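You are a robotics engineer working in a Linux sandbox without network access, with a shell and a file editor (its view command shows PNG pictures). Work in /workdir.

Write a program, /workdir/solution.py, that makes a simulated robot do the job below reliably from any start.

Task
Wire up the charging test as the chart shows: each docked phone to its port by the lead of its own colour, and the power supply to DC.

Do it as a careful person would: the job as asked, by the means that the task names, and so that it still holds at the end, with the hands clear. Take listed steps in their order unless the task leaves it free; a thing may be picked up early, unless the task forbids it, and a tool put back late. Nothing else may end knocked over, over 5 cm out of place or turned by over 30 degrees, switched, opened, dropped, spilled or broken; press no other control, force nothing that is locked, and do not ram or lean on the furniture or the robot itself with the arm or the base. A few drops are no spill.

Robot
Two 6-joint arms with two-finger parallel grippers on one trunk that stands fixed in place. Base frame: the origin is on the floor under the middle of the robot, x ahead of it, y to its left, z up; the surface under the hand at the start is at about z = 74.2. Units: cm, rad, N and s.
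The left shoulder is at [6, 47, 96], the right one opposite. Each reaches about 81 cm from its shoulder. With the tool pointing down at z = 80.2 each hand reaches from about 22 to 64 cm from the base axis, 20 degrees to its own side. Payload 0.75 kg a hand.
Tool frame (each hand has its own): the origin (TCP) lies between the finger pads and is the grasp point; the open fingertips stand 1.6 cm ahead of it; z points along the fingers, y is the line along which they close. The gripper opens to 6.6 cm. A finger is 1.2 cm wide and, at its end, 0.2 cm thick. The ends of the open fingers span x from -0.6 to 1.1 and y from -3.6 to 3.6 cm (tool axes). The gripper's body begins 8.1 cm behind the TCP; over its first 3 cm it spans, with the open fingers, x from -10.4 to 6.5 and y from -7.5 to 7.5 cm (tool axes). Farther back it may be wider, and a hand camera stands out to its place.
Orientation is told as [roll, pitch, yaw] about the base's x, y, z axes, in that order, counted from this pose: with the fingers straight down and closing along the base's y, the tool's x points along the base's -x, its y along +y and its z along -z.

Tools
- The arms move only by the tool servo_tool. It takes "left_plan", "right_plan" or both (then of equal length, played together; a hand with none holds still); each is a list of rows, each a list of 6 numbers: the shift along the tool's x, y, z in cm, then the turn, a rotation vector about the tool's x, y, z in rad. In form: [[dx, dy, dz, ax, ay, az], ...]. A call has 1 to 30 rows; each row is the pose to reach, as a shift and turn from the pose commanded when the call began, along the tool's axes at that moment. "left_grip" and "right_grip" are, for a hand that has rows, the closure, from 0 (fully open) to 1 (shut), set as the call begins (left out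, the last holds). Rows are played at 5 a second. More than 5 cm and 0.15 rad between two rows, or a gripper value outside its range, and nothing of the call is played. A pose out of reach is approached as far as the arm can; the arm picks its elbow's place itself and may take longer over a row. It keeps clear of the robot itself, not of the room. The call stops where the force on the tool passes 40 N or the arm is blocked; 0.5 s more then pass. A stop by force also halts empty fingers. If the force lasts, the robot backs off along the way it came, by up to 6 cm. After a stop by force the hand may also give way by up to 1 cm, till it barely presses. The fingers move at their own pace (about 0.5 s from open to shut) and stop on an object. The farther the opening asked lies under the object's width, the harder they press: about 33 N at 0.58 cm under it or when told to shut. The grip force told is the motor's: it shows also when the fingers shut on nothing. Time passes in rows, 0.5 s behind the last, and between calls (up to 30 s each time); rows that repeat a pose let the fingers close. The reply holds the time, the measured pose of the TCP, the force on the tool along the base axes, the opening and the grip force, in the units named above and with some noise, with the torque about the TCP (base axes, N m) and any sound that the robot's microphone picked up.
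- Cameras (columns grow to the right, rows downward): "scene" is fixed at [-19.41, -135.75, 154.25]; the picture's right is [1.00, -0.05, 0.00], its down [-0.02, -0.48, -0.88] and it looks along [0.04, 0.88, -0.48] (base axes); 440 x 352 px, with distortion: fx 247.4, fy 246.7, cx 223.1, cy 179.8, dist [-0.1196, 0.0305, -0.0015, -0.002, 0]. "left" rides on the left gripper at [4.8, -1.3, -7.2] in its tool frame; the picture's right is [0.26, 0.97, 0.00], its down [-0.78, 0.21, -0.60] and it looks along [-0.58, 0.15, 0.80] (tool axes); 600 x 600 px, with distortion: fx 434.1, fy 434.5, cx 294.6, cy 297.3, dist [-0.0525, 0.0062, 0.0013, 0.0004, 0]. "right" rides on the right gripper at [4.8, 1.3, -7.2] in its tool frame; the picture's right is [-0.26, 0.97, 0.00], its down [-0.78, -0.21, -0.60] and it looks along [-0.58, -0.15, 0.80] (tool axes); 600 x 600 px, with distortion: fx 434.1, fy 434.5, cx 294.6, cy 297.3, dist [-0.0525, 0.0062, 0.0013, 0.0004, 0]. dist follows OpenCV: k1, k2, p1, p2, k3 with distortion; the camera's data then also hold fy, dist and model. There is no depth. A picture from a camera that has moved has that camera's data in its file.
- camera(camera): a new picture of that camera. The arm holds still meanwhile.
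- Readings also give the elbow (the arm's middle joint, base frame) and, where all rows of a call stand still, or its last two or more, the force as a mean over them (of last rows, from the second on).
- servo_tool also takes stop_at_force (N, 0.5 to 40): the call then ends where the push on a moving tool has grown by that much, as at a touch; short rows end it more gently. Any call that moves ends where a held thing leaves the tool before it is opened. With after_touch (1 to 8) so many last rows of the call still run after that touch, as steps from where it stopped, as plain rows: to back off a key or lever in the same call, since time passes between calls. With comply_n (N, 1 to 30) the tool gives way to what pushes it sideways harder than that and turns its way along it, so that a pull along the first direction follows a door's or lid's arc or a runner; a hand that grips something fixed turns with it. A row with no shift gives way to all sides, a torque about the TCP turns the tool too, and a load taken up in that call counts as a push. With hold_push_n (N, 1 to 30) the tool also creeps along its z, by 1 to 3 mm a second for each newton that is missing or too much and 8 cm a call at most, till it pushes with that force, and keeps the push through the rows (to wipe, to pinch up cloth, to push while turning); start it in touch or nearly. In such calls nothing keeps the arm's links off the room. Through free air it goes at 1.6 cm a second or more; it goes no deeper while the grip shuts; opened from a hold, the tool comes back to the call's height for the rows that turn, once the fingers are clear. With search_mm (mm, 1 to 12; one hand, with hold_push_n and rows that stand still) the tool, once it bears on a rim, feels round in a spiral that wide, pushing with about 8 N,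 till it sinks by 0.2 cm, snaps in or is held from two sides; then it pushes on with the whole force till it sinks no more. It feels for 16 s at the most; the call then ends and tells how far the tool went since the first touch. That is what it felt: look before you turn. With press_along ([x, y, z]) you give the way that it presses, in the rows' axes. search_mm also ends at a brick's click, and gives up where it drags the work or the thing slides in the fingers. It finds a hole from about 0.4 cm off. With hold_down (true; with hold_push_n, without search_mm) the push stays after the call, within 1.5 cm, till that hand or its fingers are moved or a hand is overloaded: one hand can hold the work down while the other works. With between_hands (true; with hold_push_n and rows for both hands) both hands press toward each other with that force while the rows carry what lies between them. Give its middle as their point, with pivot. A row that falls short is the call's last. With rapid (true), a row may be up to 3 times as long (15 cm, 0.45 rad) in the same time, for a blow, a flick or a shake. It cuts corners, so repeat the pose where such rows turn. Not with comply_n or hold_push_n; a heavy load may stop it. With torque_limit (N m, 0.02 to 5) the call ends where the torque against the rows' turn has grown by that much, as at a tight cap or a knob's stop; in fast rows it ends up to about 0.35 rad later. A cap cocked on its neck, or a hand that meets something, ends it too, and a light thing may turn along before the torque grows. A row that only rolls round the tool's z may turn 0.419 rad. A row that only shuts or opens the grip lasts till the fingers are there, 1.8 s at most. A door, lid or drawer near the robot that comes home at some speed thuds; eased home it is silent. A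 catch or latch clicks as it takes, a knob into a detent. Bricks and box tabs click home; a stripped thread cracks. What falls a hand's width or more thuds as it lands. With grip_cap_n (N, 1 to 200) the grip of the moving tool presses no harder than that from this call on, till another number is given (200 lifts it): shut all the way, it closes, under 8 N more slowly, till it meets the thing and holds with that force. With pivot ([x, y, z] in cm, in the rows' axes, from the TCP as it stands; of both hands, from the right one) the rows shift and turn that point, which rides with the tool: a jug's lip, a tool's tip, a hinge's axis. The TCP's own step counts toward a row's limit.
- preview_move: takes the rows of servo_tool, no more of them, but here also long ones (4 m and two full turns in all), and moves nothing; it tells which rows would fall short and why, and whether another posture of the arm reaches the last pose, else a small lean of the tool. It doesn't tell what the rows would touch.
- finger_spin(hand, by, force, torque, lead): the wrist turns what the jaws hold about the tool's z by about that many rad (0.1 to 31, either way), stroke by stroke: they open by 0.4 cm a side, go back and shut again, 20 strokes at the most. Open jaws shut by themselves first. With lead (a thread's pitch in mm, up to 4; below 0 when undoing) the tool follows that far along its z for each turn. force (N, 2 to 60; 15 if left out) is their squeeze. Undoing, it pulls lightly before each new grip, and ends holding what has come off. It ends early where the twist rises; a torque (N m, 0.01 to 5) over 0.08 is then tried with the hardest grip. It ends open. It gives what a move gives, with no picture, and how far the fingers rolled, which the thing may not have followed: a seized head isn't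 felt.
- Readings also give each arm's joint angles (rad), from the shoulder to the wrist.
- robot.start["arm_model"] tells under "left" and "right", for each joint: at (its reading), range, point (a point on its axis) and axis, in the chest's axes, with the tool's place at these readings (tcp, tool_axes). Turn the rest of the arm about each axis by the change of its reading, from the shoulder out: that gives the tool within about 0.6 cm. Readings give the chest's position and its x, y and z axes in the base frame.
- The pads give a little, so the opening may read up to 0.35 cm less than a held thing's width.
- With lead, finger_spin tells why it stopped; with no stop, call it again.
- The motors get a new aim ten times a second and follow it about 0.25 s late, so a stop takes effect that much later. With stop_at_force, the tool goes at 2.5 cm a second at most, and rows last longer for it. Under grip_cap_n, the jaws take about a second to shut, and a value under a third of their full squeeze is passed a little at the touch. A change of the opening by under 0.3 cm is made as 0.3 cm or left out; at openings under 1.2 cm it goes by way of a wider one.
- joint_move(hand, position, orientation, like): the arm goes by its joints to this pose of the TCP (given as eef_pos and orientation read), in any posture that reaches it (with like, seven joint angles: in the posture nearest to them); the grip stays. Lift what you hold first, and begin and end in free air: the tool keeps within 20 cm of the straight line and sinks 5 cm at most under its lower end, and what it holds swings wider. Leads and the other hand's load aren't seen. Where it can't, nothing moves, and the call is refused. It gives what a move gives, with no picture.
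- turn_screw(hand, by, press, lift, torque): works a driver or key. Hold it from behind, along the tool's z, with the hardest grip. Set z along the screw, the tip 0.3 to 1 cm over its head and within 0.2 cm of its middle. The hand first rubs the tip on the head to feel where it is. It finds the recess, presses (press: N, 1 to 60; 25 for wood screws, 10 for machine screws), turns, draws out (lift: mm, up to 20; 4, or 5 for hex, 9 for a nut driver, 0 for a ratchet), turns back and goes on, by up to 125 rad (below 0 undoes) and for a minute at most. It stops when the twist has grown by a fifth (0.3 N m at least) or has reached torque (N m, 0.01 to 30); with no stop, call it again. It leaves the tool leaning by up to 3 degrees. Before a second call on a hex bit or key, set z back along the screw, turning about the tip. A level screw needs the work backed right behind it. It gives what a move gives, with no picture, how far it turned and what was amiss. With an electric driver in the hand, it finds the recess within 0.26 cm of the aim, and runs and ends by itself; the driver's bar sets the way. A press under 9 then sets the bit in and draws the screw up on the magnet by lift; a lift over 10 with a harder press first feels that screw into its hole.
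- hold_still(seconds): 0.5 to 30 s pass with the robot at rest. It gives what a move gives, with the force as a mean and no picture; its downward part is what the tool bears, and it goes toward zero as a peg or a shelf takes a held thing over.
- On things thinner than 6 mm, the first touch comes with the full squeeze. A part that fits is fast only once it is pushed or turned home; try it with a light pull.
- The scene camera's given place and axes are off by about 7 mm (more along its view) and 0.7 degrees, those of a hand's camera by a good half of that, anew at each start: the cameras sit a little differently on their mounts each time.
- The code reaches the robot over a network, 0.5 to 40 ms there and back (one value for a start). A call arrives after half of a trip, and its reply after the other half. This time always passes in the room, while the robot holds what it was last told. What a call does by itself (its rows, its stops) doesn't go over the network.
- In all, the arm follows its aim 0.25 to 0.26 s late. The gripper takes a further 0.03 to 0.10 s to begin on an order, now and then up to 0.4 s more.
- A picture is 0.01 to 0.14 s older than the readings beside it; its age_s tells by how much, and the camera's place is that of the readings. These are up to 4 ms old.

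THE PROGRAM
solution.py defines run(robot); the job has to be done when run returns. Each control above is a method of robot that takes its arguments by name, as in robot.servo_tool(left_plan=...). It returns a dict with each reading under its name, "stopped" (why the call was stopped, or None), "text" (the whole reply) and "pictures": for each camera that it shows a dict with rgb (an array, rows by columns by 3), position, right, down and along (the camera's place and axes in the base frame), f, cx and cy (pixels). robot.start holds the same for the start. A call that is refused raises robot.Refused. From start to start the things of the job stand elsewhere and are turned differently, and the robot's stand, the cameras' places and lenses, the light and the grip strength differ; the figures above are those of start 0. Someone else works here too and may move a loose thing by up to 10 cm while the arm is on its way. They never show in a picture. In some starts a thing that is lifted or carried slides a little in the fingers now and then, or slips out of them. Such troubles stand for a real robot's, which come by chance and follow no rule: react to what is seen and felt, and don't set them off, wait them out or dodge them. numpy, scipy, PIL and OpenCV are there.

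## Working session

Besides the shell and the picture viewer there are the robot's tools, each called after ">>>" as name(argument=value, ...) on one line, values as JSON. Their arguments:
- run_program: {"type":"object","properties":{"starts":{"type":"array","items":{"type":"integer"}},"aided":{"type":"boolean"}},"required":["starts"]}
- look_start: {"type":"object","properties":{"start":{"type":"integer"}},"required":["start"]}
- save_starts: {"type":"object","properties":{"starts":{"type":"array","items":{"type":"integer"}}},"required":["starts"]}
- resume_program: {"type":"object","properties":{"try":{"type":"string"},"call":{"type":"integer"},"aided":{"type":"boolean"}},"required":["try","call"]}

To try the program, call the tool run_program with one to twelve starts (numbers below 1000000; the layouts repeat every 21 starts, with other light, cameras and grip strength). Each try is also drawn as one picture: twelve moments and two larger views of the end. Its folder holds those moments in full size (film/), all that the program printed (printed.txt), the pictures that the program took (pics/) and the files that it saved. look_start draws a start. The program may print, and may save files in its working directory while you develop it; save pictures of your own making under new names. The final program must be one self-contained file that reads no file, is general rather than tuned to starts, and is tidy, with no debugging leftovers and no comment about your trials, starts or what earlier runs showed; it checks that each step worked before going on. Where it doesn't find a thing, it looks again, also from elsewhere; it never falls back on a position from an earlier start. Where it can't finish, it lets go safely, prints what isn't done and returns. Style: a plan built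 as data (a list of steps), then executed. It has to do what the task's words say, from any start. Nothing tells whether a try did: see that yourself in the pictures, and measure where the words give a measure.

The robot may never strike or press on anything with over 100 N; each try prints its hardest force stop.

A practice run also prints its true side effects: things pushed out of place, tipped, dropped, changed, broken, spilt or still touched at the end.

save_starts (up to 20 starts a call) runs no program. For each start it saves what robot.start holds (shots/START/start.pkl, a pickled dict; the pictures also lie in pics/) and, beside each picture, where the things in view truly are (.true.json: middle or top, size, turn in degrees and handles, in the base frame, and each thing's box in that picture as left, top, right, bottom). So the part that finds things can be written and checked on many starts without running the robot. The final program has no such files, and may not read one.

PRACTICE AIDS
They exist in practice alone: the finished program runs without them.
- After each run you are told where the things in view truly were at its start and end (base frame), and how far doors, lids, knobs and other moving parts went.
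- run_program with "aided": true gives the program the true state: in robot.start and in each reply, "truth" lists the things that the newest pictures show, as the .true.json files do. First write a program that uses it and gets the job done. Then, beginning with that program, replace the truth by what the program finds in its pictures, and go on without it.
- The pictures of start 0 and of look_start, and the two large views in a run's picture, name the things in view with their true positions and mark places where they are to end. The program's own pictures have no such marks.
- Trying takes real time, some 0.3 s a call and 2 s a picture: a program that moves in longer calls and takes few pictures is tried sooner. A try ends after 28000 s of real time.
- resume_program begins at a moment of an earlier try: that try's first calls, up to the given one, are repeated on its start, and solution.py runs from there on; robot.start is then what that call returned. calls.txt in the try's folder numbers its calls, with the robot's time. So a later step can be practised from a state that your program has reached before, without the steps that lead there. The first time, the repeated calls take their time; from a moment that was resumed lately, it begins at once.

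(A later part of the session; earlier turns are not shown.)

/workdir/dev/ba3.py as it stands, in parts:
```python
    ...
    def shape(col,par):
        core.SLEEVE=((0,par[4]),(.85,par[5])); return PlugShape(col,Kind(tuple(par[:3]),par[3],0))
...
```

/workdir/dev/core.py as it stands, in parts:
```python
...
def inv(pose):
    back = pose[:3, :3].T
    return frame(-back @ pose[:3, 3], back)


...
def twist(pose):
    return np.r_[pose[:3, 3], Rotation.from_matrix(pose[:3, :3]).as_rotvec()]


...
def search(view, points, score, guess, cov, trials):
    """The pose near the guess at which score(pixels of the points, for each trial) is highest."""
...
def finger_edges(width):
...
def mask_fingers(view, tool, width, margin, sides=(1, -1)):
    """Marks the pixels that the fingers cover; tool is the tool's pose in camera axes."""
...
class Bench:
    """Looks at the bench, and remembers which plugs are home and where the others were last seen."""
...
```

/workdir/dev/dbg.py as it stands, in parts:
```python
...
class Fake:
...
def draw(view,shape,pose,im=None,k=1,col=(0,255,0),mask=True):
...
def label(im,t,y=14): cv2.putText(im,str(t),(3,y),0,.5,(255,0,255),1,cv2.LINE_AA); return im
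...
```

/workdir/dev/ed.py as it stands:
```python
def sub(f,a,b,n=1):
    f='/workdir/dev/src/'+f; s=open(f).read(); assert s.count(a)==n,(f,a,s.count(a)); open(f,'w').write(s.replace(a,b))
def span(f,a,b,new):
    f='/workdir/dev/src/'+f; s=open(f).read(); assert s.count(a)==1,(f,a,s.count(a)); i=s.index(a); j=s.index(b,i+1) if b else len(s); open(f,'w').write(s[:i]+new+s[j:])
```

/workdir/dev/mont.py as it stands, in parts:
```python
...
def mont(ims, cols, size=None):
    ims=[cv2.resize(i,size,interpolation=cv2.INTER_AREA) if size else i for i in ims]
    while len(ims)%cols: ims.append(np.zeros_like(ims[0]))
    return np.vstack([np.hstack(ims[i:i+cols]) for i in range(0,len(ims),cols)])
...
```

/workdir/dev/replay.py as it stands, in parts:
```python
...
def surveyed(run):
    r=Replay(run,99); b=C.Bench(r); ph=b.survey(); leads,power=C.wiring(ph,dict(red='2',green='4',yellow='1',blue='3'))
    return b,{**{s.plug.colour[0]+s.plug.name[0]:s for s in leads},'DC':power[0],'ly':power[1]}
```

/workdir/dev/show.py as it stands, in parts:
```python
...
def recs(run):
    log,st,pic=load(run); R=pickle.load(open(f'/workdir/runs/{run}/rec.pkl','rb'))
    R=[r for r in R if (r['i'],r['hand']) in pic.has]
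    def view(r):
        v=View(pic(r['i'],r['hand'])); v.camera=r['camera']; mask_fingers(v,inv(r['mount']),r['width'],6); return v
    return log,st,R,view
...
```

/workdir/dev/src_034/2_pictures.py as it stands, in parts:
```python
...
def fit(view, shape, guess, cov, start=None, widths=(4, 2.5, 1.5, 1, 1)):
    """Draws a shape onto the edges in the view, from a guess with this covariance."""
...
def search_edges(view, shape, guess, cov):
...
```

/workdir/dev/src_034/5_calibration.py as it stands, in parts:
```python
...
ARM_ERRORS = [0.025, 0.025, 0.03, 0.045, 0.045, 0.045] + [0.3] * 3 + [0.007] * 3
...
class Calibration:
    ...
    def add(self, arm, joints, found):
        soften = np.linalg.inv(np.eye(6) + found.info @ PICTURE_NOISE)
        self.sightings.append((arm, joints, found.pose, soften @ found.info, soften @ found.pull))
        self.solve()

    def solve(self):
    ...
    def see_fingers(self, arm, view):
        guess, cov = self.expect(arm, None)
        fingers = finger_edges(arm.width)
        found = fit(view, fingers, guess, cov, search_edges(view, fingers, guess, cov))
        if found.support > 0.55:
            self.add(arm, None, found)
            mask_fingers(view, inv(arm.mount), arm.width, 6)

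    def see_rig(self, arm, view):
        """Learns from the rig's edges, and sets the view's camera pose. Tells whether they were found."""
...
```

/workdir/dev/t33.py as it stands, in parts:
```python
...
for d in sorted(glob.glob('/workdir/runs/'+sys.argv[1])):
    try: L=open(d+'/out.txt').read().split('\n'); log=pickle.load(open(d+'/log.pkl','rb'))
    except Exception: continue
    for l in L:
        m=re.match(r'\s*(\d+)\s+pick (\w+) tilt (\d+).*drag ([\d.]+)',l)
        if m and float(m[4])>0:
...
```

View /workdir/dev/z.png

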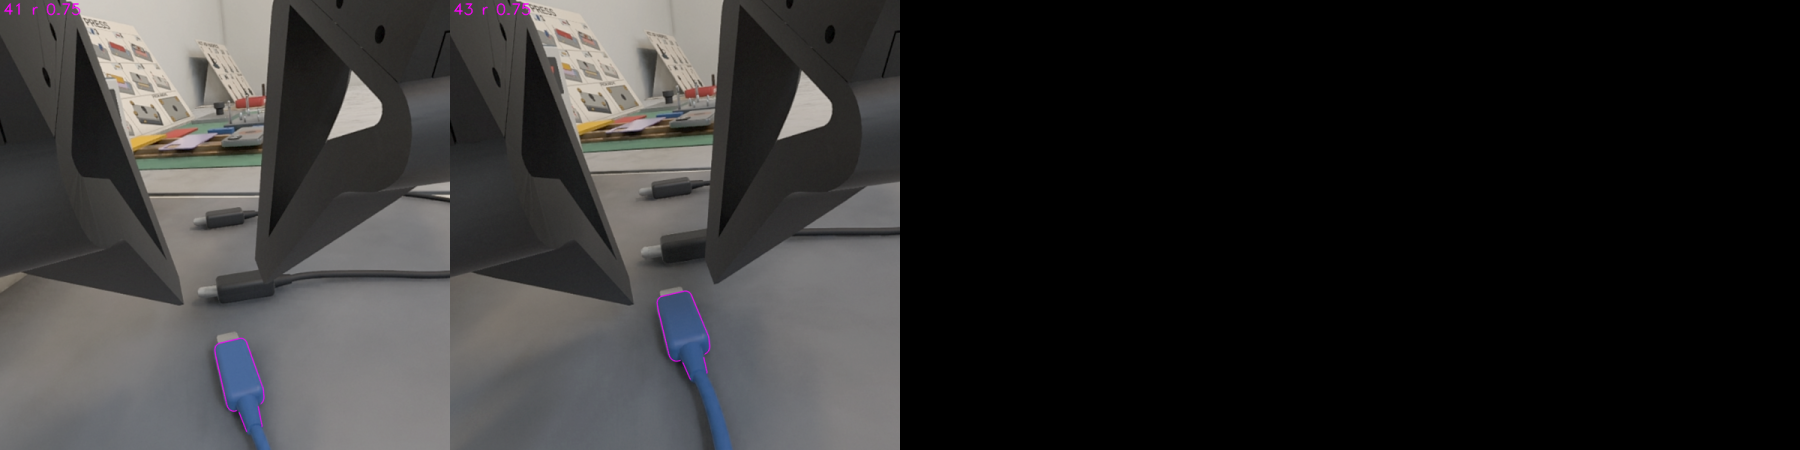

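```bash
cd /workdir/dev && cat src/5_calibration.py src/3_shapes.py replay.py
```

```text
# ---------------------------------------------------------------- calibration

ARM_ERRORS = [0.025, 0.025, 0.03, 0.045, 0.045, 0.045] + [0.3] * 3 + [0.007] * 3
PICTURE_NOISE = np.diag([0.03] * 3 + [0.0012] * 3) ** 2


class Calibration:
    """Finds the rig's place, the joints' offsets and the cameras' mounts from all pictures so far."""

    def __init__(self, arms):
        self.arms = arms
        self.expected = np.r_[52.0, 0.0, MAT_Z, 0.0, np.zeros(24)]
        self.prior = np.diag(np.r_[6.0, 13.0, 0.3, 0.2, ARM_ERRORS, ARM_ERRORS] ** -2.0)
        self.state, self.cov = self.expected.copy(), np.linalg.inv(self.prior)
        self.sightings = []
        self.solve()

    @property
    def rig(self):
        return frame(self.state[:3], self.state[3] * Z)

    def columns(self, arm):
        first = 4 + 12 * HANDS.index(arm.name)
        return slice(first, first + 12)

    def predict(self, arm, joints):
        """The pose in camera axes of the rig, or with no joints of the tool, and its gain on the state."""
        gain = np.zeros((6, len(self.state)))
        own = gain[:, self.columns(arm)]
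        own[:, 6:] = -np.eye(6)
        if joints is None:
            return inv(arm.mount), gain
        tool, jacobian = arm.chain.forward(joints + arm.errors[:6])
        to_camera = inv(tool @ arm.mount)
        own[:, :6] = -adjoint(to_camera @ frame(tool[:3, 3])) @ jacobian
        gain[:, :4] = adjoint(to_camera @ frame(self.state[:3]))[:, [0, 1, 2, 5]]
        return to_camera @ self.rig, gain

    def expect(self, arm, joints):
        pose, gain = self.predict(arm, joints)
        return pose, gain @ self.cov @ gain.T + PICTURE_NOISE

    def add(self, arm, joints, found):
        soften = np.linalg.inv(np.eye(6) + found.info @ PICTURE_NOISE)
        self.sightings.append((arm, joints, found.pose, soften @ found.info, soften @ found.pull))
        self.solve()

    def solve(self):
        for _ in range(3):
            normal, pull = self.prior.copy(), self.prior @ (self.expected - self.state)
            for arm, joints, seen, info, own_pull in self.sightings:
                pose, gain = self.predict(arm, joints)
                error = twist(pose @ inv(seen))
                weight = 1 / np.sqrt(1 + error @ info @ error / 12)
                normal += weight * gain.T @ info @ gain
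                pull += weight * gain.T @ (own_pull - info @ error)
            self.cov = np.linalg.inv(normal)
            self.state = self.state + self.cov @ pull
            for arm in self.arms:
                arm.errors, arm.base = self.state[self.columns(arm)], inv(self.rig)

    def see_fingers(self, arm, view):
        guess, cov = self.expect(arm, None)
        fingers = finger_edges(arm.width)
        found = fit(view, fingers, guess, cov, search_edges(view, fingers, guess, cov))
        if found.support > 0.55:
            self.add(arm, None, found)
            mask_fingers(view, inv(arm.mount), arm.width, 6)

    def see_rig(self, arm, view):
        """Learns from the rig's edges, and sets the view's camera pose. Tells whether they were found."""
        guess, cov = self.expect(arm, arm.joints)
        points, normals, _ = RIG.outline(view, guess)
        gain = view.motion(points, normals)
        doubt = np.sqrt(np.median(((gain @ cov) * gain).sum(1))) if len(points) else np.inf
        if doubt > 15:
            found = fit(view, RIG, guess, cov, search_rig(view, guess, cov), (8, 6, 4, 4, 2.5, 1.5, 1, 1))
        elif doubt > 3:
            found = fit(view, RIG, guess, cov, search_edges(view, RIG, guess, cov))
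        else:
            found = fit(view, RIG, guess, cov)
        good = found.support > 0.55 and found.count > 50 if doubt > 6 else found.support > 0.4 and found.count > 8
        if good:
            self.add(arm, arm.joints, found)
            arm.base = inv(arm.pose @ arm.mount @ found.pose) @ arm.base
        else:
            arm.base = inv(self.rig)
        view.camera = arm.pose @ arm.mount
        return good


# ------------------------------------------------------ the rig and the fingers

DOCKS = (23.5, 14.5, -14.5, -23.5)
PORTS = {"1": 7.0, "2": 3.5, "3": 0.0, "4": -3.5, "DC": -7.0}
OUTLET = -33.5
DOCK_SOCKET_Z, PORT_Z, OUTLET_Z = 3.4, 3.14, 3.18
CHARGER = ((0.05, -9.1, 0), (10.75, 9.1, 6.17))
SUPPLY = ((0.03, -37.55, 0), (16.0, -29.43, 10.93))
DOCK_BEDS = [((1.3, 10, 0), (15.3, 28, 3.8)), ((1.3, -28, 0), (15.3, -10, 3.8))]
PHONE_ENDS = [((0, 10, 3.0), (1.5, 28, 3.8)), ((0, -28, 3.0), (1.5, -10, 3.8))]
DOCK_POSTS = [((-0.47, y + side * 3.5 - 1, 0), (1.3, y + side * 3.5 + 1, 3.7)) for y in DOCKS for side in (1, -1)]
RIG_BOXES = np.array([CHARGER, SUPPLY] + DOCK_BEDS + PHONE_ENDS + DOCK_POSTS, float)


def oblong(x, y, z, half_wide, half_high, kind, samples, bright=1):
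    """The four sides of an upright rectangle that faces the robot."""
    wide, high = half_wide - 0.24 * half_high, 0.76 * half_high
    lines = []
    for s in (1, -1):
        level, side = z + s * half_high, y + s * half_wide
        lines.append(((x, y - wide, level), (x, y + wide, level), -s * bright * Z, kind, samples))
        lines.append(((x, side, z - high), (x, side, z + high), -s * bright * Y, kind, 4))
    return lines


def ring(x, y, z, radius, kind):
    lines = []
    for angle in np.arange(16) * np.pi / 8:
        out = np.array([0, np.cos(angle), np.sin(angle)])
        middle, along = np.array([x, y, z]) + radius * out, 0.01 * np.cross(X, out)
        lines.append((middle - along, middle + along, out, kind, 1))
    return lines


def dock_edges(y):
    lines = oblong(0, y, DOCK_SOCKET_Z, 0.511, 0.217, RIDGE, 6)
    lines.append(((0, y - 2.2, 3.08), (0, y + 2.2, 3.08), Z, EITHER, 4))
    lines.append(((14.13, y - 3, 4.15), (14.13, y + 3, 4.15), X, STEP, 5))
    for s in (1, -1):
        inner, outer, front = y + s * 2.5, y + s * 4.5, -0.47
        lines += [((front, inner + s * 0.1, 0.05), (front, outer - s * 0.1, 0.05), Z, STEP, 4),
                  ((front, inner + s * 0.1, 3.71), (front, outer - s * 0.1, 3.71), Z, EITHER, 3),
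                  ((front, inner, 0.2), (front, inner, 3.5), s * Y, EITHER, 6),
                  ((1.5, y + s * 3.444, 4.15), (13.6, y + s * 3.444, 4.15), s * Y, STEP, 9)]
        if y + s * 9 not in DOCKS:
            lines.append(((front, outer, 0.2), (front, outer, 3.5), Y, EITHER, 6))
        elif s > 0:
            lines += [((front, outer, 0.2), (front, outer, 3.5), Y, GROOVE, 6),
                      ((1.5, outer, 4.15), (14.1, outer, 4.15), Y, GROOVE, 6)]
    return lines


def rig_edges():
    lines = [line for y in DOCKS for line in dock_edges(y)]
    (front, right, _), (back, left, top) = CHARGER
    for name, y in PORTS.items():
        round_port = name == "DC"
        lines += ring(front, y, PORT_Z, 0.35, RIDGE) if round_port else oblong(front, y, PORT_Z, 0.698, 0.317, RIDGE, 7)
    lines += [((front, right + 0.3, 0.11), (front, left - 0.3, 0.11), -Z, STEP, 20),
              ((front, right + 0.3, top), (front, left - 0.3, top), Z, STEP, 12),
              ((back, right + 0.3, top), (back, left - 0.3, top), Z, STEP, 14)]
    lines += [((front + 0.5, y, top), (back - 0.5, y, top), np.sign(y) * Y, STEP, 6) for y in (left, right)]
    (front, right, _), (_, left, top) = SUPPLY
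    lines += ring(front, OUTLET, OUTLET_Z, 0.304, STEP) + oblong(front, OUTLET, 8.795, 3.336, 1.305, STEP, 8, -1)
    lines += [((front, right + 0.3, 0.21), (front, left - 0.3, 0.21), Z, STEP, 10),
              ((front, right + 0.3, top), (front, left - 0.3, top), Z, EITHER, 8)]
    lines += [((front, y, 0.3), (front, y, top - 0.3), Y, EITHER, 12) for y in (left, right)]
    return Edges(lines, RIG_BOXES)


RIG = rig_edges()
FINGER = {"tip": ((-0.1, -0.009, 1.621), (0.85, 0.004, 1.647)),
          "front": ((-0.155, -0.02, 1.6), (-2.116, 0.51, -4.0)),
          "outer": ((0.829, 0.139, 1.6), (1.577, 1.622, -2.0))}


def finger_line(name, side, width, parts=(0, 1)):
    """Two points on one edge of one finger, in tool axes."""
    start, end = (np.array(FINGER[name]) + Y * width / 2) * [1, side, 1]
    return np.array([start + part * (end - start) for part in parts])


def finger_edges(width):
    lines = []
    for s in (1, -1):
        lines += [(*finger_line("tip", s, width, (0.25, 0.9)), 0.3 * Z - s * Y, STEP, 5),
                  (*finger_line("front", s, width, (0.04, 0.65)), -0.2 * X - s * Y, STEP, 16),
                  (*finger_line("outer", s, width, (0.04, 0.6)), X + 0.5 * s * Y, STEP, 12)]
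    return Edges(lines, masked=False)


def mask_fingers(view, tool, width, margin, sides=(1, -1)):
    """Marks the pixels that the fingers cover; tool is the tool's pose in camera axes."""
    covered = np.zeros(view.clear.shape, np.uint8)
    for side in sides:
        front, outer = (view.pixels(apply(tool, finger_line(name, side, width))) for name in ("front", "outer"))
        tip = view.pixels(apply(tool, finger_line("tip", side, width)))
        far = [line[0] + 3000 * unit(line[1] - line[0]) for line in (front, outer)]
        cv2.fillConvexPoly(covered, cv2.convexHull(np.int32(np.round([front[0], outer[0], *tip, *far]))), 1)
    view.clear = np.float32(cv2.distanceTransform(1 - covered, cv2.DIST_L2, 3) > margin)


def rig_patches():
    """Points on and before the rig, with how coloured and how dark each looks."""
    groups = [(grid([2, 7, 12], [y + d for y in DOCKS for d in (-2.2, 0, 2.2)], [3.8]), 1, 0),
              (grid([2, 7, 12], [-27.6, -19.5, -18.5, -10.5, 10.5, 18.5, 19.5, 27.6], [4.1]), -1, -1),
              (grid([-0.5], [y + d for y in DOCKS for d in (-3.5, 3.5)], [1.8]), -1, -1),
              (grid([1, 5, 9.5], np.linspace(-8, 8, 6), [6.1]), -0.5, 1),
              (grid([0], np.linspace(-8, 8, 6), [1.5]), -0.5, 1),
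              (grid([-3], np.linspace(-27, 27, 19), [0]), -0.5, -0.5),
              (grid([17], np.linspace(-26, 26, 19), [4]), -0.5, -1)]
    points = np.vstack([group[0] for group in groups])
    return points, np.vstack([np.tile(group[1:], (len(group[0]), 1)) for group in groups])


def search_rig(view, guess, cov):
    """Coarse pose of the rig in camera axes, by its coloured, light and dark patches."""
    points, looks = rig_patches()
    light = cv2.GaussianBlur(view.light, (0, 0), 2)
    usual = np.median(light[view.clear > 0])
    coloured = view.coloured()
    dark = ramp(light, usual - 0.15, usual - 0.45) * (1 - coloured)
    image = np.dstack([(2 * cv2.GaussianBlur(part, (0, 0), 2) - 0.7) * view.clear for part in (coloured, dark)])
    return search(view, points, lambda pixels: (sample(image, pixels) * looks).sum((1, 2)), guess, cov, 6000)


from dbg import *
import core as C
class Done(BaseException): pass
class Replay(Fake):
    def __init__(s,run,upto): s.log,s.start,s.pic=load(run); s.i=0; s.upto=upto
    def nxt(s,name):
        s.i+=1
        if s.i>s.upto or s.log[s.i][0]!=name: raise Done
        o=dict(s.log[s.i][2]); o['pictures']={h:s.pic(s.i,h) for h in o['pictures'] if h in HANDS}; return o
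    def camera(s,**k): return s.nxt('camera')
    def servo_tool(s,**k): return s.nxt('servo_tool')
    def joint_move(s,**k): return s.nxt('joint_move')
def surveyed(run):
    r=Replay(run,99); b=C.Bench(r); ph=b.survey(); leads,power=C.wiring(ph,dict(red='2',green='4',yellow='1',blue='3'))
    return b,{**{s.plug.colour[0]+s.plug.name[0]:s for s in leads},'DC':power[0],'ly':power[1]}
```

```bash
cd /workdir/dev && cat src/2_pictures.py; cat show.py dbg.py
```

```text
# ------------------------------------------------------------------ pictures

HUES = {"red": 28 * DEG, "yellow": 80 * DEG, "green": 160 * DEG, "blue": -112 * DEG}
STEP, RIDGE, GROOVE, EITHER = range(4)


def sample(image, pixels):
    """The image at these pixel places, which have any leading shape."""
    flat = pixels.reshape(-1, 2).astype(np.float32)
    count, row = len(flat), 1024
    flat = np.resize(flat, (count // row + 1, row, 2))
    values = cv2.remap(image, flat, None, cv2.INTER_LINEAR)
    return values.reshape((-1,) + image.shape[2:])[:count].reshape(pixels.shape[:-1] + image.shape[2:])


def ramp(values, low, high):
    return np.clip((values - low) / (high - low), 0, 1)


class View:
    """A hand camera's picture, upright and free of distortion."""

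    def __init__(self, picture):
        rows, columns = picture["rgb"].shape[:2]
        self.focal = np.array([picture["f"], picture.get("fy", picture["f"])])
        lens = np.array([[self.focal[0], 0, picture["cx"]], [0, self.focal[1], picture["cy"]], [0, 0, 1.0]])
        bend = np.asarray(picture.get("dist", np.zeros(5)), float)
        maps = cv2.initUndistortRectifyMap(lens, bend, None, lens, (columns, rows), cv2.CV_32FC1)
        flat = cv2.remap(np.ascontiguousarray(picture["rgb"]), *maps, cv2.INTER_CUBIC,
                         borderMode=cv2.BORDER_REPLICATE)
        self.rgb = flat[::-1, ::-1].astype(np.float32)
        self.size = np.array([columns, rows])
        self.centre = self.size - 1 - lens[:2, 2]
        axes = np.array([picture["right"], picture["down"], picture["along"]]).T * [-1, -1, 1]
        self.told = frame(picture["position"], Rotation.from_matrix(axes).as_matrix())
        self.camera = None
        self.light = np.log(self.rgb.mean(2) + 20)
        self.chroma = self._chroma()
        self.clear = np.ones((rows, columns), np.float32)
        self._slopes = {}

    def _chroma(self):
        """Two colour axes that ignore brightness, with the colour cast taken out."""
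        logs = np.log(cv2.GaussianBlur(self.rgb, (0, 0), 0.7) + 12)
        chroma = logs @ np.array([[1, 0.577], [-1, 0.577], [0, -1.155]], np.float32) * 0.707
        lit = chroma[::4, ::4][self.light[::4, ::4] >= np.median(self.light)]
        return chroma - np.median(lit, axis=0)

    def colour(self, name):
        """How surely each pixel has this colour, from 0 to 1."""
        along = self.chroma @ np.float32([np.cos(HUES[name]), np.sin(HUES[name])])
        across = self.chroma @ np.float32([-np.sin(HUES[name]), np.cos(HUES[name])])
        return ramp(along, 0.15, 0.35) * ramp(np.arctan2(np.abs(across), along), 0.55, 0.4)

    def coloured(self):
        return ramp(np.linalg.norm(self.chroma, axis=2), 0.15, 0.35)

    def foreign(self, colour):
        """How surely each pixel has a colour other than this one."""
        return self.coloured() * (1 - self.colour(colour)) if colour in HUES else self.coloured()

    def without_foreign(self, colour):
        """This view, with what has other colours counted as hidden."""
        view = copy.copy(self)
        solid = cv2.erode(np.uint8(self.foreign(colour) > 0.5), np.ones((3, 3)))
        view.clear = self.clear * (1 - cv2.dilate(solid, np.ones((7, 7))))
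        return view

    def pixels(self, points):
        return points[..., :2] / np.maximum(points[..., 2:], 0.1) * self.focal + self.centre

    def at(self, image, points):
        """An image's values where these points, given in rig axes, appear."""
        return sample(image, self.pixels(apply(inv(self.camera), points)))

    def rays(self, pixels):
        flat = (pixels - self.centre) / self.focal
        return np.concatenate([flat, np.ones_like(flat[..., :1])], -1)

    def slopes(self, blur, key="light"):
        """First and second derivatives of the brightness or of one colour."""
        if (blur, key) not in self._slopes:
            if key in HUES:
                image = self.chroma @ np.float32([np.cos(HUES[key]), np.sin(HUES[key])])
            else:
                image = self.light
            image = cv2.GaussianBlur(image, (0, 0), blur)
            first = [cv2.Sobel(image, -1, *order, scale=blur / 8) for order in ((1, 0), (0, 1))]
            second = [cv2.Sobel(image, -1, *order, scale=blur ** 2 / 4) for order in ((2, 0), (1, 1), (0, 2))]
            self._slopes[blur, key] = np.dstack(first), np.dstack(second)
        return self._slopes[blur, key]

    def response(self, pixels, normals, kinds, blur, key="light"):
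        """Edge strength at pixels[i, :] for an edge of kinds[i] across normals[i]."""
        first, second = (sample(image, pixels) for image in self.slopes(blur, key))
        nx, ny, kinds = normals[:, :1], normals[:, 1:], kinds[:, None]
        step = first[..., 0] * nx + first[..., 1] * ny
        skew = 0.7 * np.abs(first[..., 1] * nx - first[..., 0] * ny)
        ridge = -(second[..., 0] * nx * nx + 2 * second[..., 1] * nx * ny + second[..., 2] * ny * ny)
        return np.select([kinds == STEP, kinds == EITHER, kinds == RIDGE],
                         [step - skew, np.abs(step) - skew, ridge], -ridge)

    def peaks(self, pixels, normals, kinds, reach, key):
        """Offsets along each normal at which an edge lies, and how sure each is."""
        steps = np.arange(-reach - 1, reach + 2)
        line = pixels[:, None] + steps[:, None] * normals[:, None]
        along = normals[:, None, ::-1] * [-1.5, 1.5]
        strength = sum(self.response(line + k * along, normals, kinds, 1.0, key) for k in (-1, 0, 1)) / 3
        before, at, after = strength[:, :-2], strength[:, 1:-1], strength[:, 2:]
        top = (at > before) & (at >= after) & (at > 0.008)
        fraction = 0.5 * (before - after) / np.minimum(before - 2 * at + after, -1e-9)
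        return steps[1:-1] + np.where(top, fraction, 0), np.where(top, at ** 2 / (at ** 2 + 0.025 ** 2), 0)

    def motion(self, points, normals):
        """Pixels that each point moves along its normal for a twist in camera axes."""
        scaled = normals * self.focal / points[:, 2:]
        gain = np.c_[scaled, -(scaled * points[:, :2]).sum(1) / points[:, 2]]
        return np.c_[gain, np.cross(points, gain)]


def behind(boxes, eye, points):
    """Which points are hidden from the eye by one of the boxes."""
    rays = points - eye
    rays = np.where(np.abs(rays) < 1e-9, 1e-9, rays)
    low, high = (boxes[:, None, 0] + 0.1 - eye) / rays, (boxes[:, None, 1] - 0.1 - eye) / rays
    enter, leave = np.minimum(low, high).max(2), np.maximum(low, high).min(2)
    return ((enter < leave) & (enter < 1) & (leave > 0)).any(0)


class Edges:
    """A shape known by straight edges: (from, to, bright side, kind, samples)."""

    key = "light"

    def __init__(self, lines, boxes=None, masked=True):
        rows = []
        for start, end, side, kind, count in lines:
            start, end = np.array(start, float), np.array(end, float)
            for part in (np.arange(count) + 0.5) / count:
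                rows.append(np.r_[start + part * (end - start), unit(end - start), side, kind])
        rows = np.array(rows)
        self.points, self.along, self.sides, self.kinds = rows[:, :3], rows[:, 3:6], rows[:, 6:9], rows[:, 9]
        self.boxes, self.masked = boxes, masked

    def outline(self, view, pose):
        """Points, image normals and kinds of the edges that the view should show."""
        points, turn = apply(pose, self.points), pose[:3, :3].T
        pixels = view.pixels(points)
        along = view.pixels(points + 0.01 * self.along @ turn) - pixels
        side = view.pixels(points + 0.01 * self.sides @ turn) - pixels
        normals = unit(along)[:, ::-1] * [-1, 1]
        normals *= np.where((normals * side).sum(1) < 0, -1, 1)[:, None]
        seen = (points[:, 2] > 2) & ((pixels > 4) & (pixels < view.size - 5)).all(1)
        seen &= np.linalg.norm(along, axis=1) * points[:, 2] > 0.002 * view.focal[0]
        if self.masked:
            seen &= sample(view.clear, pixels) > 0.5
        if self.boxes is not None:
            seen &= ~behind(self.boxes, inv(pose)[:3, 3], self.points)
        return points[seen], normals[seen], self.kinds[seen]


@dataclass
class Fit:
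    """A shape's pose in camera axes, and what the picture alone says about it."""
    pose: np.ndarray
    info: np.ndarray
    pull: np.ndarray
    support: float
    count: float


def fit(view, shape, guess, cov, start=None, widths=(4, 2.5, 1.5, 1, 1)):
    """Draws a shape onto the edges in the view, from a guess with this covariance."""
    pose = guess if start is None else start
    prior = np.linalg.inv(cov)
    for width in widths:
        points, normals, kinds = shape.outline(view, pose)
        if len(points) < 6:
            return Fit(guess, np.zeros((6, 6)), np.zeros(6), 0.0, 0.0)
        gain = view.motion(points, normals)
        offsets, sure = view.peaks(view.pixels(points), normals, kinds, int(2.5 * width + 1), shape.key)
        step, strayed = np.zeros(6), twist(pose @ inv(guess))
        for _ in range(4):
            match = sure * np.exp(-0.5 * ((offsets - (gain @ step)[:, None]) / width) ** 2)
            total = match.sum(1)
            errors = (match * offsets).sum(1) / (total + 1e-9)
            weights = total / (total + 0.3)
            weighted = gain.T * weights / width ** 2
            info = weighted @ gain
            step = np.linalg.solve(info + prior, weighted @ errors - prior @ strayed)
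        pose = untwist(step) @ pose
    return Fit(pose, info, weighted @ (errors - gain @ step), weights.mean(), weights.sum())


def search(view, points, score, guess, cov, trials):
    """The pose near the guess at which score(pixels of the points, for each trial) is highest."""
    rng = np.random.default_rng(0)
    prior, root = np.linalg.inv(cov), np.linalg.cholesky(cov)
    points = apply(guess, points)
    tried = rng.standard_normal((trials, 6)) @ root.T * 1.3
    for scale in (0.4, 0.25, 0.15, 0.08, 0.04, 0):
        turns = Rotation.from_rotvec(tried[:, 3:]).as_matrix()
        pixels = view.pixels(np.float32(points @ turns.transpose(0, 2, 1) + tried[:, None, :3]))
        best = tried[np.argsort(0.5 * ((tried @ prior) * tried).sum(1) - score(pixels))[:30]]
        around = np.repeat(best, trials // 90, axis=0)
        steps = scale * rng.uniform(0.2, 1.2, (len(around), 1)) * rng.standard_normal(around.shape)
        tried = np.vstack([best, around + steps @ root.T])
    return untwist(best[0]) @ guess


def search_edges(view, shape, guess, cov):
    points, normals, kinds = shape.outline(view, guess)
    if len(points) < 6:
        return guess

    def score(pixels):
        strength = view.response(pixels.transpose(1, 0, 2), normals, kinds, 2.5, shape.key)
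        return 60 * (np.maximum(strength, 0) ** 2 / (strength ** 2 + 0.05 ** 2)).mean(0)

    return search(view, apply(inv(guess), points), score, guess, cov, trials=1500)


"""show.py RUN cols size i j k...  : hand pictures with fits; 'a-b' for ranges; CROP=x0,y0,x1,y1"""
from dbg import *
import os
def recs(run):
    log,st,pic=load(run); R=pickle.load(open(f'/workdir/runs/{run}/rec.pkl','rb'))
    R=[r for r in R if (r['i'],r['hand']) in pic.has]
    def view(r):
        v=View(pic(r['i'],r['hand'])); v.camera=r['camera']; mask_fingers(v,inv(r['mount']),r['width'],6); return v
    return log,st,R,view
if __name__=='__main__':
    run=glob.glob('/workdir/runs/'+sys.argv[1]+'*')[0].split('/')[-1]; log,st,R,view=recs(run); cols,size=map(int,sys.argv[2:4]); want=[]
    for a in sys.argv[4:]:
        lo,hi=map(int,(a.split('-')*2)[:2]); want+=[r for r in R if lo<=r['i']<=hi]
    ims=[]
    for r in want:
        v=view(r); im=bgr(v)
        if not os.environ.get('RAW'):
          for c,k,g,p,sup in r['fits']:
            v.clear[:]=1; draw(v,Plug(c,k),p,im,col=(255,0,255))
        if os.environ.get('CROP'): x0,y0,x1,y1=map(int,os.environ['CROP'].split(',')); im=im[y0:y1,x0:x1]
        im=cv2.resize(im,(size,size*im.shape[0]//im.shape[1]),interpolation=cv2.INTER_AREA if size<im.shape[1] else cv2.INTER_CUBIC)
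        ims.append(label(im,f"{r['i']} {r['hand'][0]} "+' '.join('%.2f'%f[4] for f in r['fits'])))
    cv2.imwrite('/workdir/dev/z.png',mont(ims,cols)); print([r['i'] for r in want])
import sys; sys.path.insert(0,'/workdir/dev')
import pickle, json, glob, time
from core import *
from mont import mont
np.set_printoptions(precision=2,suppress=True,linewidth=200)
class Fake:
    class Refused(Exception): pass
    def __init__(s,st): s.start=st
def bgr(view,gam=.7,k=1):
    im=(255*(np.clip(view.rgb[...,::-1],0,255)/255.)**gam).astype(np.uint8)
    return cv2.resize(im,None,fx=k,fy=k,interpolation=cv2.INTER_CUBIC) if k!=1 else im
def draw(view,shape,pose,im=None,k=1,col=(0,255,0),mask=True):
    if im is None:
        im=bgr(view,k=k)
        if mask: im[cv2.resize(view.clear,None,fx=k,fy=k)<.5,0]+=30
    P,n,_=shape.outline(view,pose); uv=view.pixels(P)
    for u,m in zip(uv,n):
        t=np.array([-m[1],m[0]])*1.5; a=((u-t+.5)*k-.5)*16; b=((u+t+.5)*k-.5)*16
        cv2.line(im,tuple(a.astype(int)),tuple(b.astype(int)),col,1,cv2.LINE_AA,4)
    return im
def label(im,t,y=14): cv2.putText(im,str(t),(3,y),0,.5,(255,0,255),1,cv2.LINE_AA); return im
def picture(run,i,hand,log):
    f=f'{run}/pics/{i:03d}_{hand}.png'
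    return {**log[i][2]['pictures'][hand],'rgb':cv2.imread(f)[...,::-1]}
def load(run):
    run='/workdir/runs/'+run; log=pickle.load(open(run+'/log.pkl','rb'))
    files={h:sorted(glob.glob(f'{run}/pics/*_{h}.png'),key=lambda f:int(f.split('/')[-1].split('_')[0])) for h in HANDS}; n={h:0 for h in HANDS}; pics={}
    for i,(name,k,o) in enumerate(log):
        for h in o['pictures']:
            if h in HANDS: pics[i,h]=files[h][n[h]]; n[h]+=1
    def pic(i,h): return {**log[i][2]['pictures'][h],'rgb':cv2.imread(pics[i,h])[...,::-1]}
    st={**log[0][2],'pictures':{h:pic(0,h) for h in HANDS if (0,h) in pics}}; pic.has=pics
    return log,st,pic
def restore(run):
    log,st,pic=load(run); state,rec=pickle.load(open(f'/workdir/runs/{run}/rec.pkl','rb'))
    arms={h:Arm(Fake(st),h) for h in HANDS}; c=Calibration(list(arms.values())); c.state=state
    for a in arms.values(): a.errors=state[c.columns(a)]
    def view(r):
        a=arms[r['hand']]; a.joints=r['joints']; a.width=r['width']; return a,a.view(pic(r['i'],r['hand']))
    return c,rec,view
```

```bash
cd /workdir/dev && cat > t34.py <<'EOF'
# per-run calibration summary: mounts, finger supports, mean grasp z offsets
from replay import *
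import re
F=[]
of=C.fit
def f(view,shape,*a,**k):
    o=of(view,shape,*a,**k)
    if isinstance(shape,C.Edges) and not shape.masked: F.append(o.support)
    return o
C.fit=f; C.Bench.note=lambda *a,**k:[]; C.Bench.note_rows=lambda *a,**k:[]
for d in sorted(sum((glob.glob('/workdir/runs/'+g) for g in sys.argv[1:]),[])):
    run=d.split('/')[-1]; F.clear()
    try: b,S=surveyed(run)
    except BaseException as e: print(run,repr(e)); continue
    Zs={'left':[],'right':[]}; h=None
    for l in open(d+'/out.txt'):
        m=re.search(r'pick (\w+)',l)
        if m: h=m[1]
        m=re.search(r'gripped ([\d.]+) \[(.*)\]',l)
        if m and float(m[1])>1: Zs[h].append(float(m[2].split()[2]))
    sup={'left':[F[0]]+F[2:6],'right':[F[1]]+F[6:10]}
    for a in b.arms: print(run,a.name[0],a.errors[:6],a.errors[6:9],a.errors[9:]*57.3,np.array(sup[a.name]),'z %.2f'%np.median(Zs[a.name] or [0]))
EOF
python3 t34.py '037*'
```

```text
037_start63 l [-0.02 -0.    0.    0.03  0.03  0.04] [-0.06 -0.05 -0.74] [-0.13 -0.09  0.14] [0.74 0.74 0.71 0.62 0.67] z 0.07
037_start63 r [ 0.01  0.    0.    0.   -0.01 -0.03] [0.17 0.39 0.14] [-0.08 -0.03 -0.18] [0.7  0.71 0.61 0.58 0.65] z -0.01
037_start65 l [-0.01 -0.    0.    0.03 -0.    0.05] [-0.62 -0.15  0.68] [ 0.3  -0.37 -0.46] [0.73 0.73 0.71 0.68 0.71] z 0.07
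037_start65 r [ 0.02  0.    0.   -0.04 -0.04 -0.03] [ 0.15 -0.32 -0.08] [ 0.05 -0.1   0.27] [0.67 0.72 0.7  0.67 0.68] z -0.01
037_start67 l [-0.    0.01 -0.    0.01 -0.01 -0.  ] [-0.13 -0.5  -0.5 ] [ 0.2  -0.16 -0.15] [0.72 0.73 0.72 0.67 0.69] z 0.00
037_start67 r [ 0.    0.    0.   -0.   -0.01  0.01] [-0.19 -0.16 -0.18] [-0.05  0.68  0.12] [0.63 0.74 0.62 0.63 0.66] z 0.01
037_start68 l [-0.01 -0.01  0.01  0.04 -0.02  0.01] [ 0.1  -0.01  0.5 ] [ 0.07 -0.28 -0.12] [0.71 0.68 0.72 0.65 0.68] z 0.01
037_start68 r [-0.    0.   -0.01  0.01  0.01 -0.06] [0.49 0.3  0.18] [0.02 0.2  0.1 ] [0.71 0.71 0.69 0.65 0.65] z 0.04
037_start69 l [ 0.02  0.01 -0.01 -0.06  0.02  0.02] [0.03 0.23 0.56] [-0.21  0.01 -0.19] [0.71 0.67 0.7  0.66 0.69] z 0.03
037_start69 r [ 0.01  0.    0.   -0.01  0.01 -0.  ] [-0.05 -0.24 -0.37] [-0.3  -0.17  0.08] [0.68 0.73 0.7  0.63 0.67] z 0.00
037_start70 l [-0.01  0.01 -0.01  0.04  0.03  0.01] [-0.09  0.25 -0.23] [-0.17  1.26  0.76] [0.62 0.65 0.68 0.63 0.69] z -0.08
037_start70 r [ 0.02  0.02 -0.01 -0.07 -0.01  0.01] [ 0.19 -0.31  0.23] [0.32 0.34 0.17] [0.65 0.73 0.69 0.64 0.66] z 0.01
037_start71 l [-0.   -0.    0.01  0.    0.03 -0.04] [-0.2   0.26  0.08] [-0.05  0.13 -0.03] [0.72 0.68 0.72 0.61 0.69] z -0.03
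037_start71 r [-0.01 -0.01  0.01  0.06  0.02 -0.01] [-0.03  0.    0.34] [ 0.09 -0.05 -0.17] [0.72 0.7  0.7  0.65 0.66] z 0.01
037_start74 l [-0.01  0.    0.    0.03  0.02 -0.03] [ 0.29 -0.09 -0.29] [0.24 0.11 0.01] [0.76 0.71 0.71 0.65 0.67] z -0.02
037_start74 r [ 0.03  0.01 -0.   -0.08 -0.02  0.02] [0.1  0.16 0.62] [-0.33 -0.26  0.27] [0.73 0.72 0.67 0.67 0.67] z -0.03
037_start75 l [ 0.02  0.    0.01 -0.03 -0.05 -0.  ] [-0.07  0.06 -0.32] [ 0.08 -0.32  0.2 ] [0.72 0.69 0.71 0.65 0.71] z 0.04
037_start75 r [-0.04 -0.01  0.01  0.07  0.02  0.03] [ 0.32  0.45 -0.62] [-0.27  0.42  0.08] [0.72 0.73 0.67 0.56 0.64] z 0.02
037_start77 l [-0.01  0.01  0.    0.    0.    0.01] [-0.46 -0.19  0.5 ] [-0.35 -0.26  0.01] [0.71 0.71 0.7  0.66 0.73] z -0.05
037_start77 r [ 0.01 -0.01  0.01  0.02 -0.03  0.02] [ 0.7  -0.09 -0.21] [-0.3  -0.57 -1.13] [0.6  0.58 0.61 0.67 0.67] z -0.42
037_start78 l [-0.    0.    0.    0.   -0.01 -0.  ] [0.14 0.04 0.19] [-0.38 -0.13 -0.23] [0.72 0.7  0.72 0.65 0.68] z 0.01
037_start78 r [ 0.    0.01 -0.   -0.01 -0.   -0.03] [ 0.24 -0.08 -0.01] [-0.04  0.06  0.02] [0.72 0.68 0.7  0.62 0.65] z 0.02
037_start79 l [-0.01 -0.01  0.01  0.03  0.04  0.03] [-0.79 -0.4  -0.97] [-0.21 -0.51  0.34] [0.73 0.75 0.7  0.68 0.7 ] z 0.09
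037_start79 r [ 0.01 -0.    0.01  0.02  0.    0.07] [-0.25  0.05  0.78] [-0.43 -0.13  0.  ] [0.69 0.71 0.71 0.66 0.68] z 0.00
```

```bash
cd /workdir/dev && cat > t35.py <<'EOF'
from replay import *
from show import recs
ims=[]
for run,h in (('037_start77','right'),('037_start70','left')):
    log,st,R,view=recs(run)
    rs=[r for r in R if r['hand']==h][:5]
    for r in (rs[0],rs[2]):
        v=view(r); im=draw(v,finger_edges(r['width']),inv(r['mount']),k=2,mask=False)
        ims.append(label(cv2.resize(im[:850],None,fx=.75,fy=.75,interpolation=cv2.INTER_AREA),run+' %d'%r['i']))
cv2.imwrite('z.png',mont(ims,2))
EOF
python3 t35.py
```

```text
(no output)
```

View /workdir/dev/z.png

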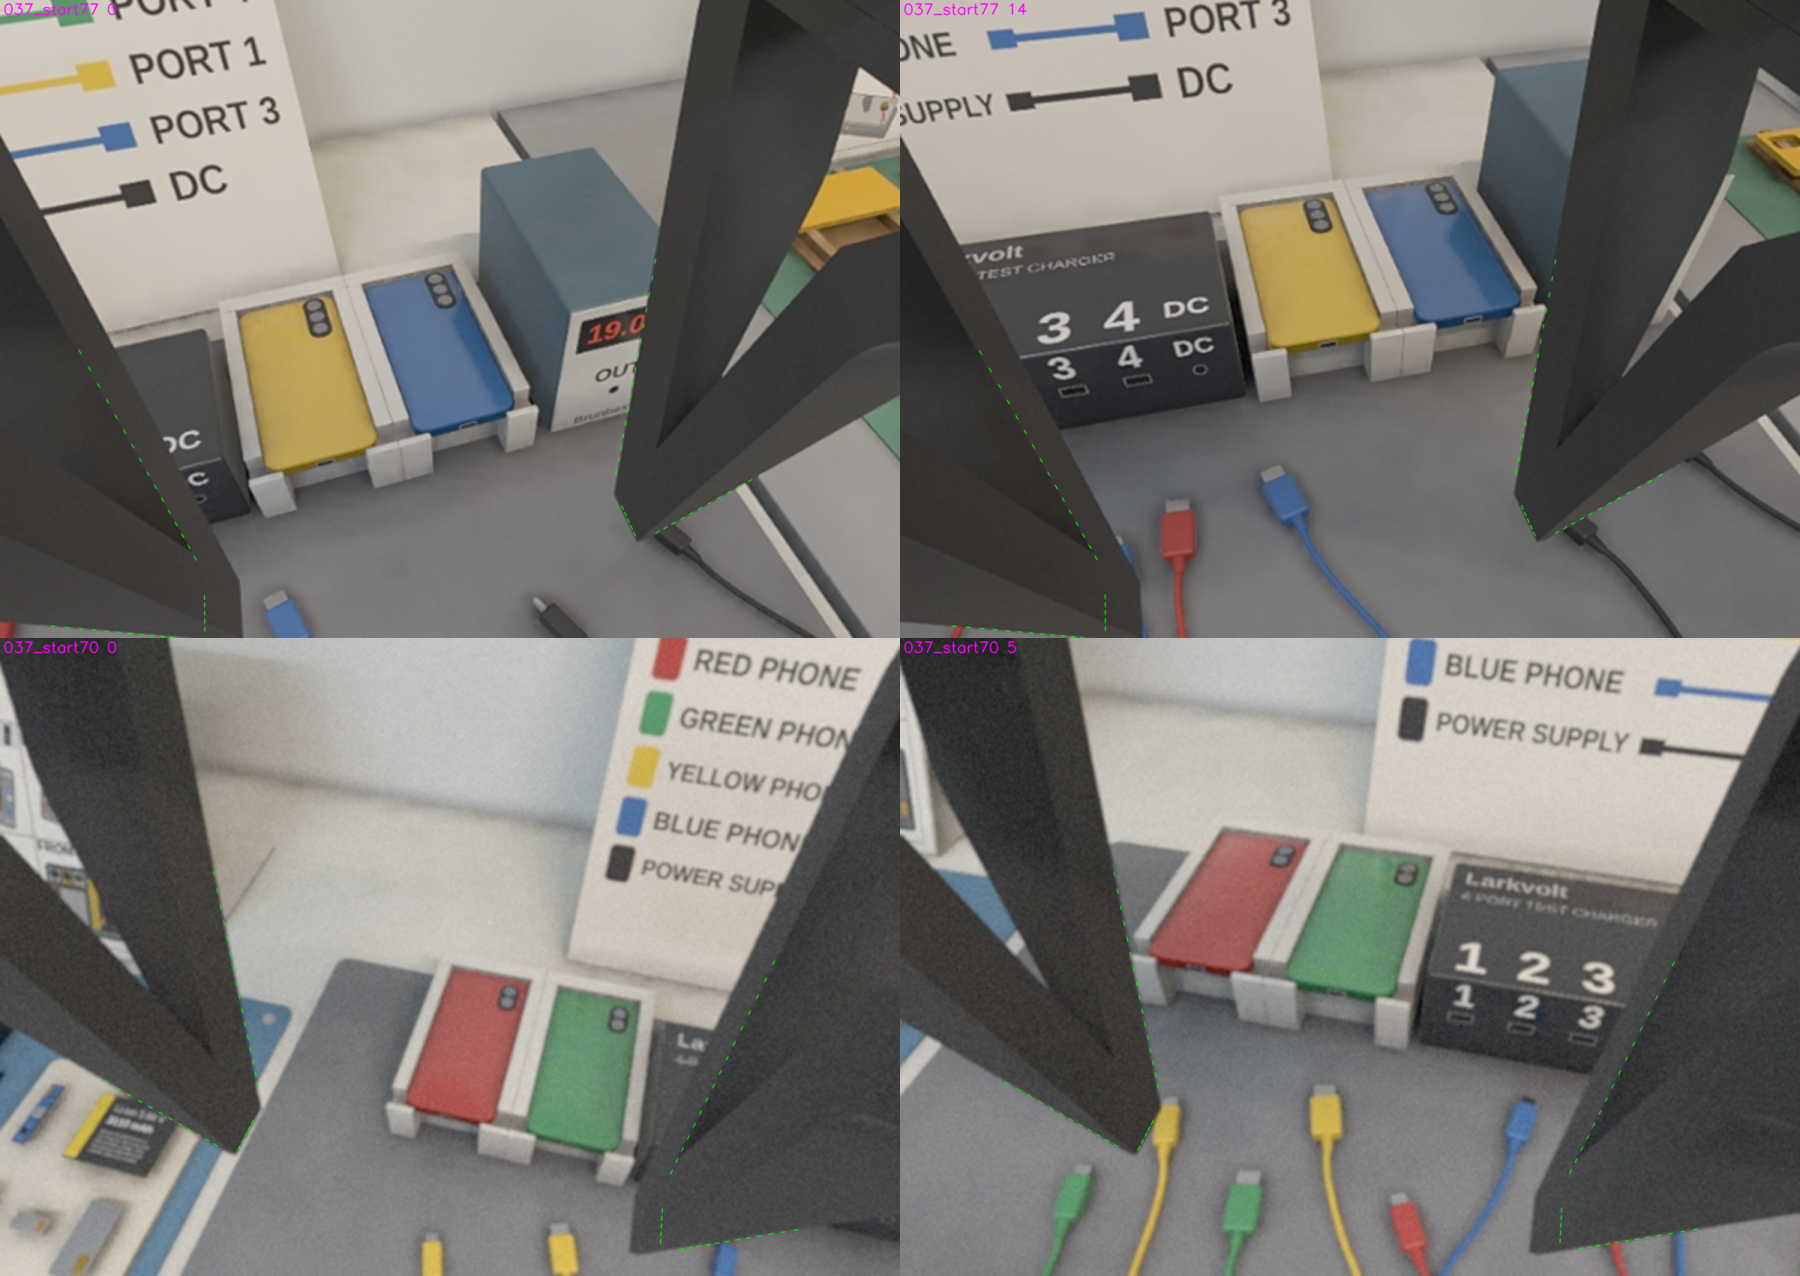

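```bash
cd /workdir/dev && cat > e_tmp.py <<'EOF'
from ed import *
span('5_calibration.py','    def see_fingers(self, arm, view):','    def see_rig(','''    def see_fingers(self, arm, view):
        """Learns the camera's mount afresh from a blend of all views with an open hand, where its fingers stand out."""
        self.lights[arm].append(view.light)
        blend, fingers = view.with_light(np.mean(self.lights[arm], axis=0)), finger_edges(arm.width)
        guess, cov = inv(arm.told_mount), np.diag(ARM_ERRORS[6:]) ** 2
        found = fit(blend, fingers, guess, cov, search_edges(blend, fingers, guess, cov, 6000))
        if found.support > 0.55:
            self.sightings = [old for old in self.sightings if old[0] is not arm or old[1] is not None]
            for _ in self.lights[arm]:
                self.add(arm, None, found)
            mask_fingers(view, inv(arm.mount), arm.width, 6)

''')
sub('5_calibration.py','''        self.sightings = []
        self.solve()''','''        self.sightings, self.lights = [], {arm: [] for arm in arms}
        self.solve()''')
sub('5_calibration.py','[0.3] * 3 + [0.007]','[0.4] * 3 + [0.007]')
sub('2_pictures.py','def search_edges(view, shape, guess, cov):','def search_edges(view, shape, guess, cov, trials=1500):')
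sub('2_pictures.py','score, guess, cov, trials=1500)','score, guess, cov, trials)')
sub('2_pictures.py','''    def pixels(self, points):''','''    def with_light(self, light):
        view = copy.copy(self)
        view.light, view._slopes = light, {}
        return view

    def pixels(self, points):''')
EOF
python3 e_tmp.py && sh build.sh && sed -n 60,80p src/5_calibration.py && cat > t36.py <<'EOF'
# finger fits on blends for all traced runs: supports, and how far each stage's mount is from the last
from replay import *
from show import recs
for d in sorted(sum((glob.glob('/workdir/runs/'+g) for g in sys.argv[1:]),[])):
    run=d.split('/')[-1]
    try: log,st,R,view=recs(run); b=C.Bench(Fake(st))
    except Exception as e: continue
    for a in b.arms:
        rs=[r for r in R if r['hand']==a.name][:5]; L=[]; out=[]
        for r in rs:
            v=view(r); L.append(v.light); bl=v.with_light(np.mean(L,0)); f=finger_edges(r['width'])
            g,c=inv(a.told_mount),np.diag(ARM_ERRORS[6:])**2
            o=fit(bl,f,g,c,search_edges(bl,f,g,c,6000)); out.append(o)
        dev=[np.linalg.norm((o.pose-out[-1].pose)[:3,3]) for o in out]; old=np.linalg.norm((inv(rs[-1]['mount'])-out[-1].pose)[:3,3])
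        if max(dev)>.08 or old>.06 or out[-1].support<.72: print(run,a.name,np.array([o.support for o in out]),np.array(dev),'old %.2f'%old)
print('done')
EOF
time python3 t36.py '029*' '03[0-4]*' '037*'
```

```text
                arm.errors, arm.base = self.state[self.columns(arm)], inv(self.rig)

    def see_fingers(self, arm, view):
        """Learns the camera's mount afresh from a blend of all views with an open hand, where its fingers stand out."""
        self.lights[arm].append(view.light)
        blend, fingers = view.with_light(np.mean(self.lights[arm], axis=0)), finger_edges(arm.width)
        guess, cov = inv(arm.told_mount), np.diag(ARM_ERRORS[6:]) ** 2
        found = fit(blend, fingers, guess, cov, search_edges(blend, fingers, guess, cov, 6000))
        if found.support > 0.55:
            self.sightings = [old for old in self.sightings if old[0] is not arm or old[1] is not None]
            for _ in self.lights[arm]:
                self.add(arm, None, found)
            mask_fingers(view, inv(arm.mount), arm.width, 6)

    def see_rig(self, arm, view):
        """Learns from the rig's edges, and sets the view's camera pose. Tells whether they were found."""
        guess, cov = self.expect(arm, arm.joints)
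        points, normals, _ = RIG.outline(view, guess)
        gain = view.motion(points, normals)
        doubt = np.sqrt(np.median(((gain @ cov) * gain).sum(1))) if len(points) else np.inf
        if doubt > 15:
034_start49 left [0.43 0.75 0.76 0.76 0.76] [0.71 0.   0.   0.   0.  ] old 0.01
034_start58 left [0.68 0.71 0.52 0.52 0.52] [0.48 0.48 0.12 0.11 0.  ] old 0.25
037_start70 left [0.65 0.73 0.76 0.76 0.75] [0.01 0.   0.   0.   0.  ] old 0.68
037_start77 right [0.66 0.74 0.73 0.76 0.75] [0.01 0.   0.   0.   0.  ] old 0.87
done
real	2m4.810s
user	1m49.936s
sys	0m10.456s
```

```bash
cd /workdir/dev && cat > t35.py <<'EOF'
from replay import *
from show import recs
ims=[]
run,h='034_start58','left'
log,st,R,view=recs(run); b=C.Bench(Fake(st)); a=b.arms[0]
rs=[r for r in R if r['hand']==h][:5]; print([(r['i'],r['width']) for r in rs], twist(inv(a.told_mount)@rs[-1]['mount'])*[1,1,1,57,57,57],twist(inv(a.told_mount)@[r for r in R if r['hand']==h][-1]['mount'])*[1,1,1,57,57,57])
v=view(rs[-1]); v.rgb=np.mean([view(r).rgb for r in rs],0); bl=v.with_light(np.mean([view(r).light for r in rs],0)); f=finger_edges(6.59)
g,c=inv(a.told_mount),np.diag(ARM_ERRORS[6:])**2
s=search_edges(bl,f,g,c,6000); o=fit(bl,f,g,c,s); o2=fit(bl,f,g,c,inv(rs[-1]['mount'])); print(o.support,o2.support,twist(g@inv(o2.pose))*[1,1,1,57,57,57])
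for p in (g,s,o.pose,o2.pose):
    im=draw(v,f,p,k=2,mask=False)
    ims.append(cv2.resize(im[:950],None,fx=.6,fy=.6,interpolation=cv2.INTER_AREA))
cv2.imwrite('z.png',mont(ims,2))
EOF
python3 t35.py; python3 t34.py 034_start58
```

```text
[(0, 6.6), (3, 6.6), (5, 6.6), (7, 6.6), (9, 6.6)] [ 0.02 -0.19  1.27 -0.54 -0.3   0.16] [-0.06 -0.06  1.49 -0.67 -0.32  0.18]
0.7567249413907049 0.7567025490437731 [-0.03  0.14  1.57 -0.28 -0.49 -0.12]
034_start58 l [-0.01 -0.01  0.02  0.03  0.04  0.03] [-0.02  0.11  1.55] [-0.48 -0.61 -0.11] [0.68 0.71 0.52 0.52 0.52] z 0.09
034_start58 r [ 0.01 -0.01  0.01  0.02  0.    0.07] [ 0.48 -0.45 -0.44] [-0.24 -0.28  0.05] [0.71 0.76 0.76 0.76 0.76] z 0.04
```

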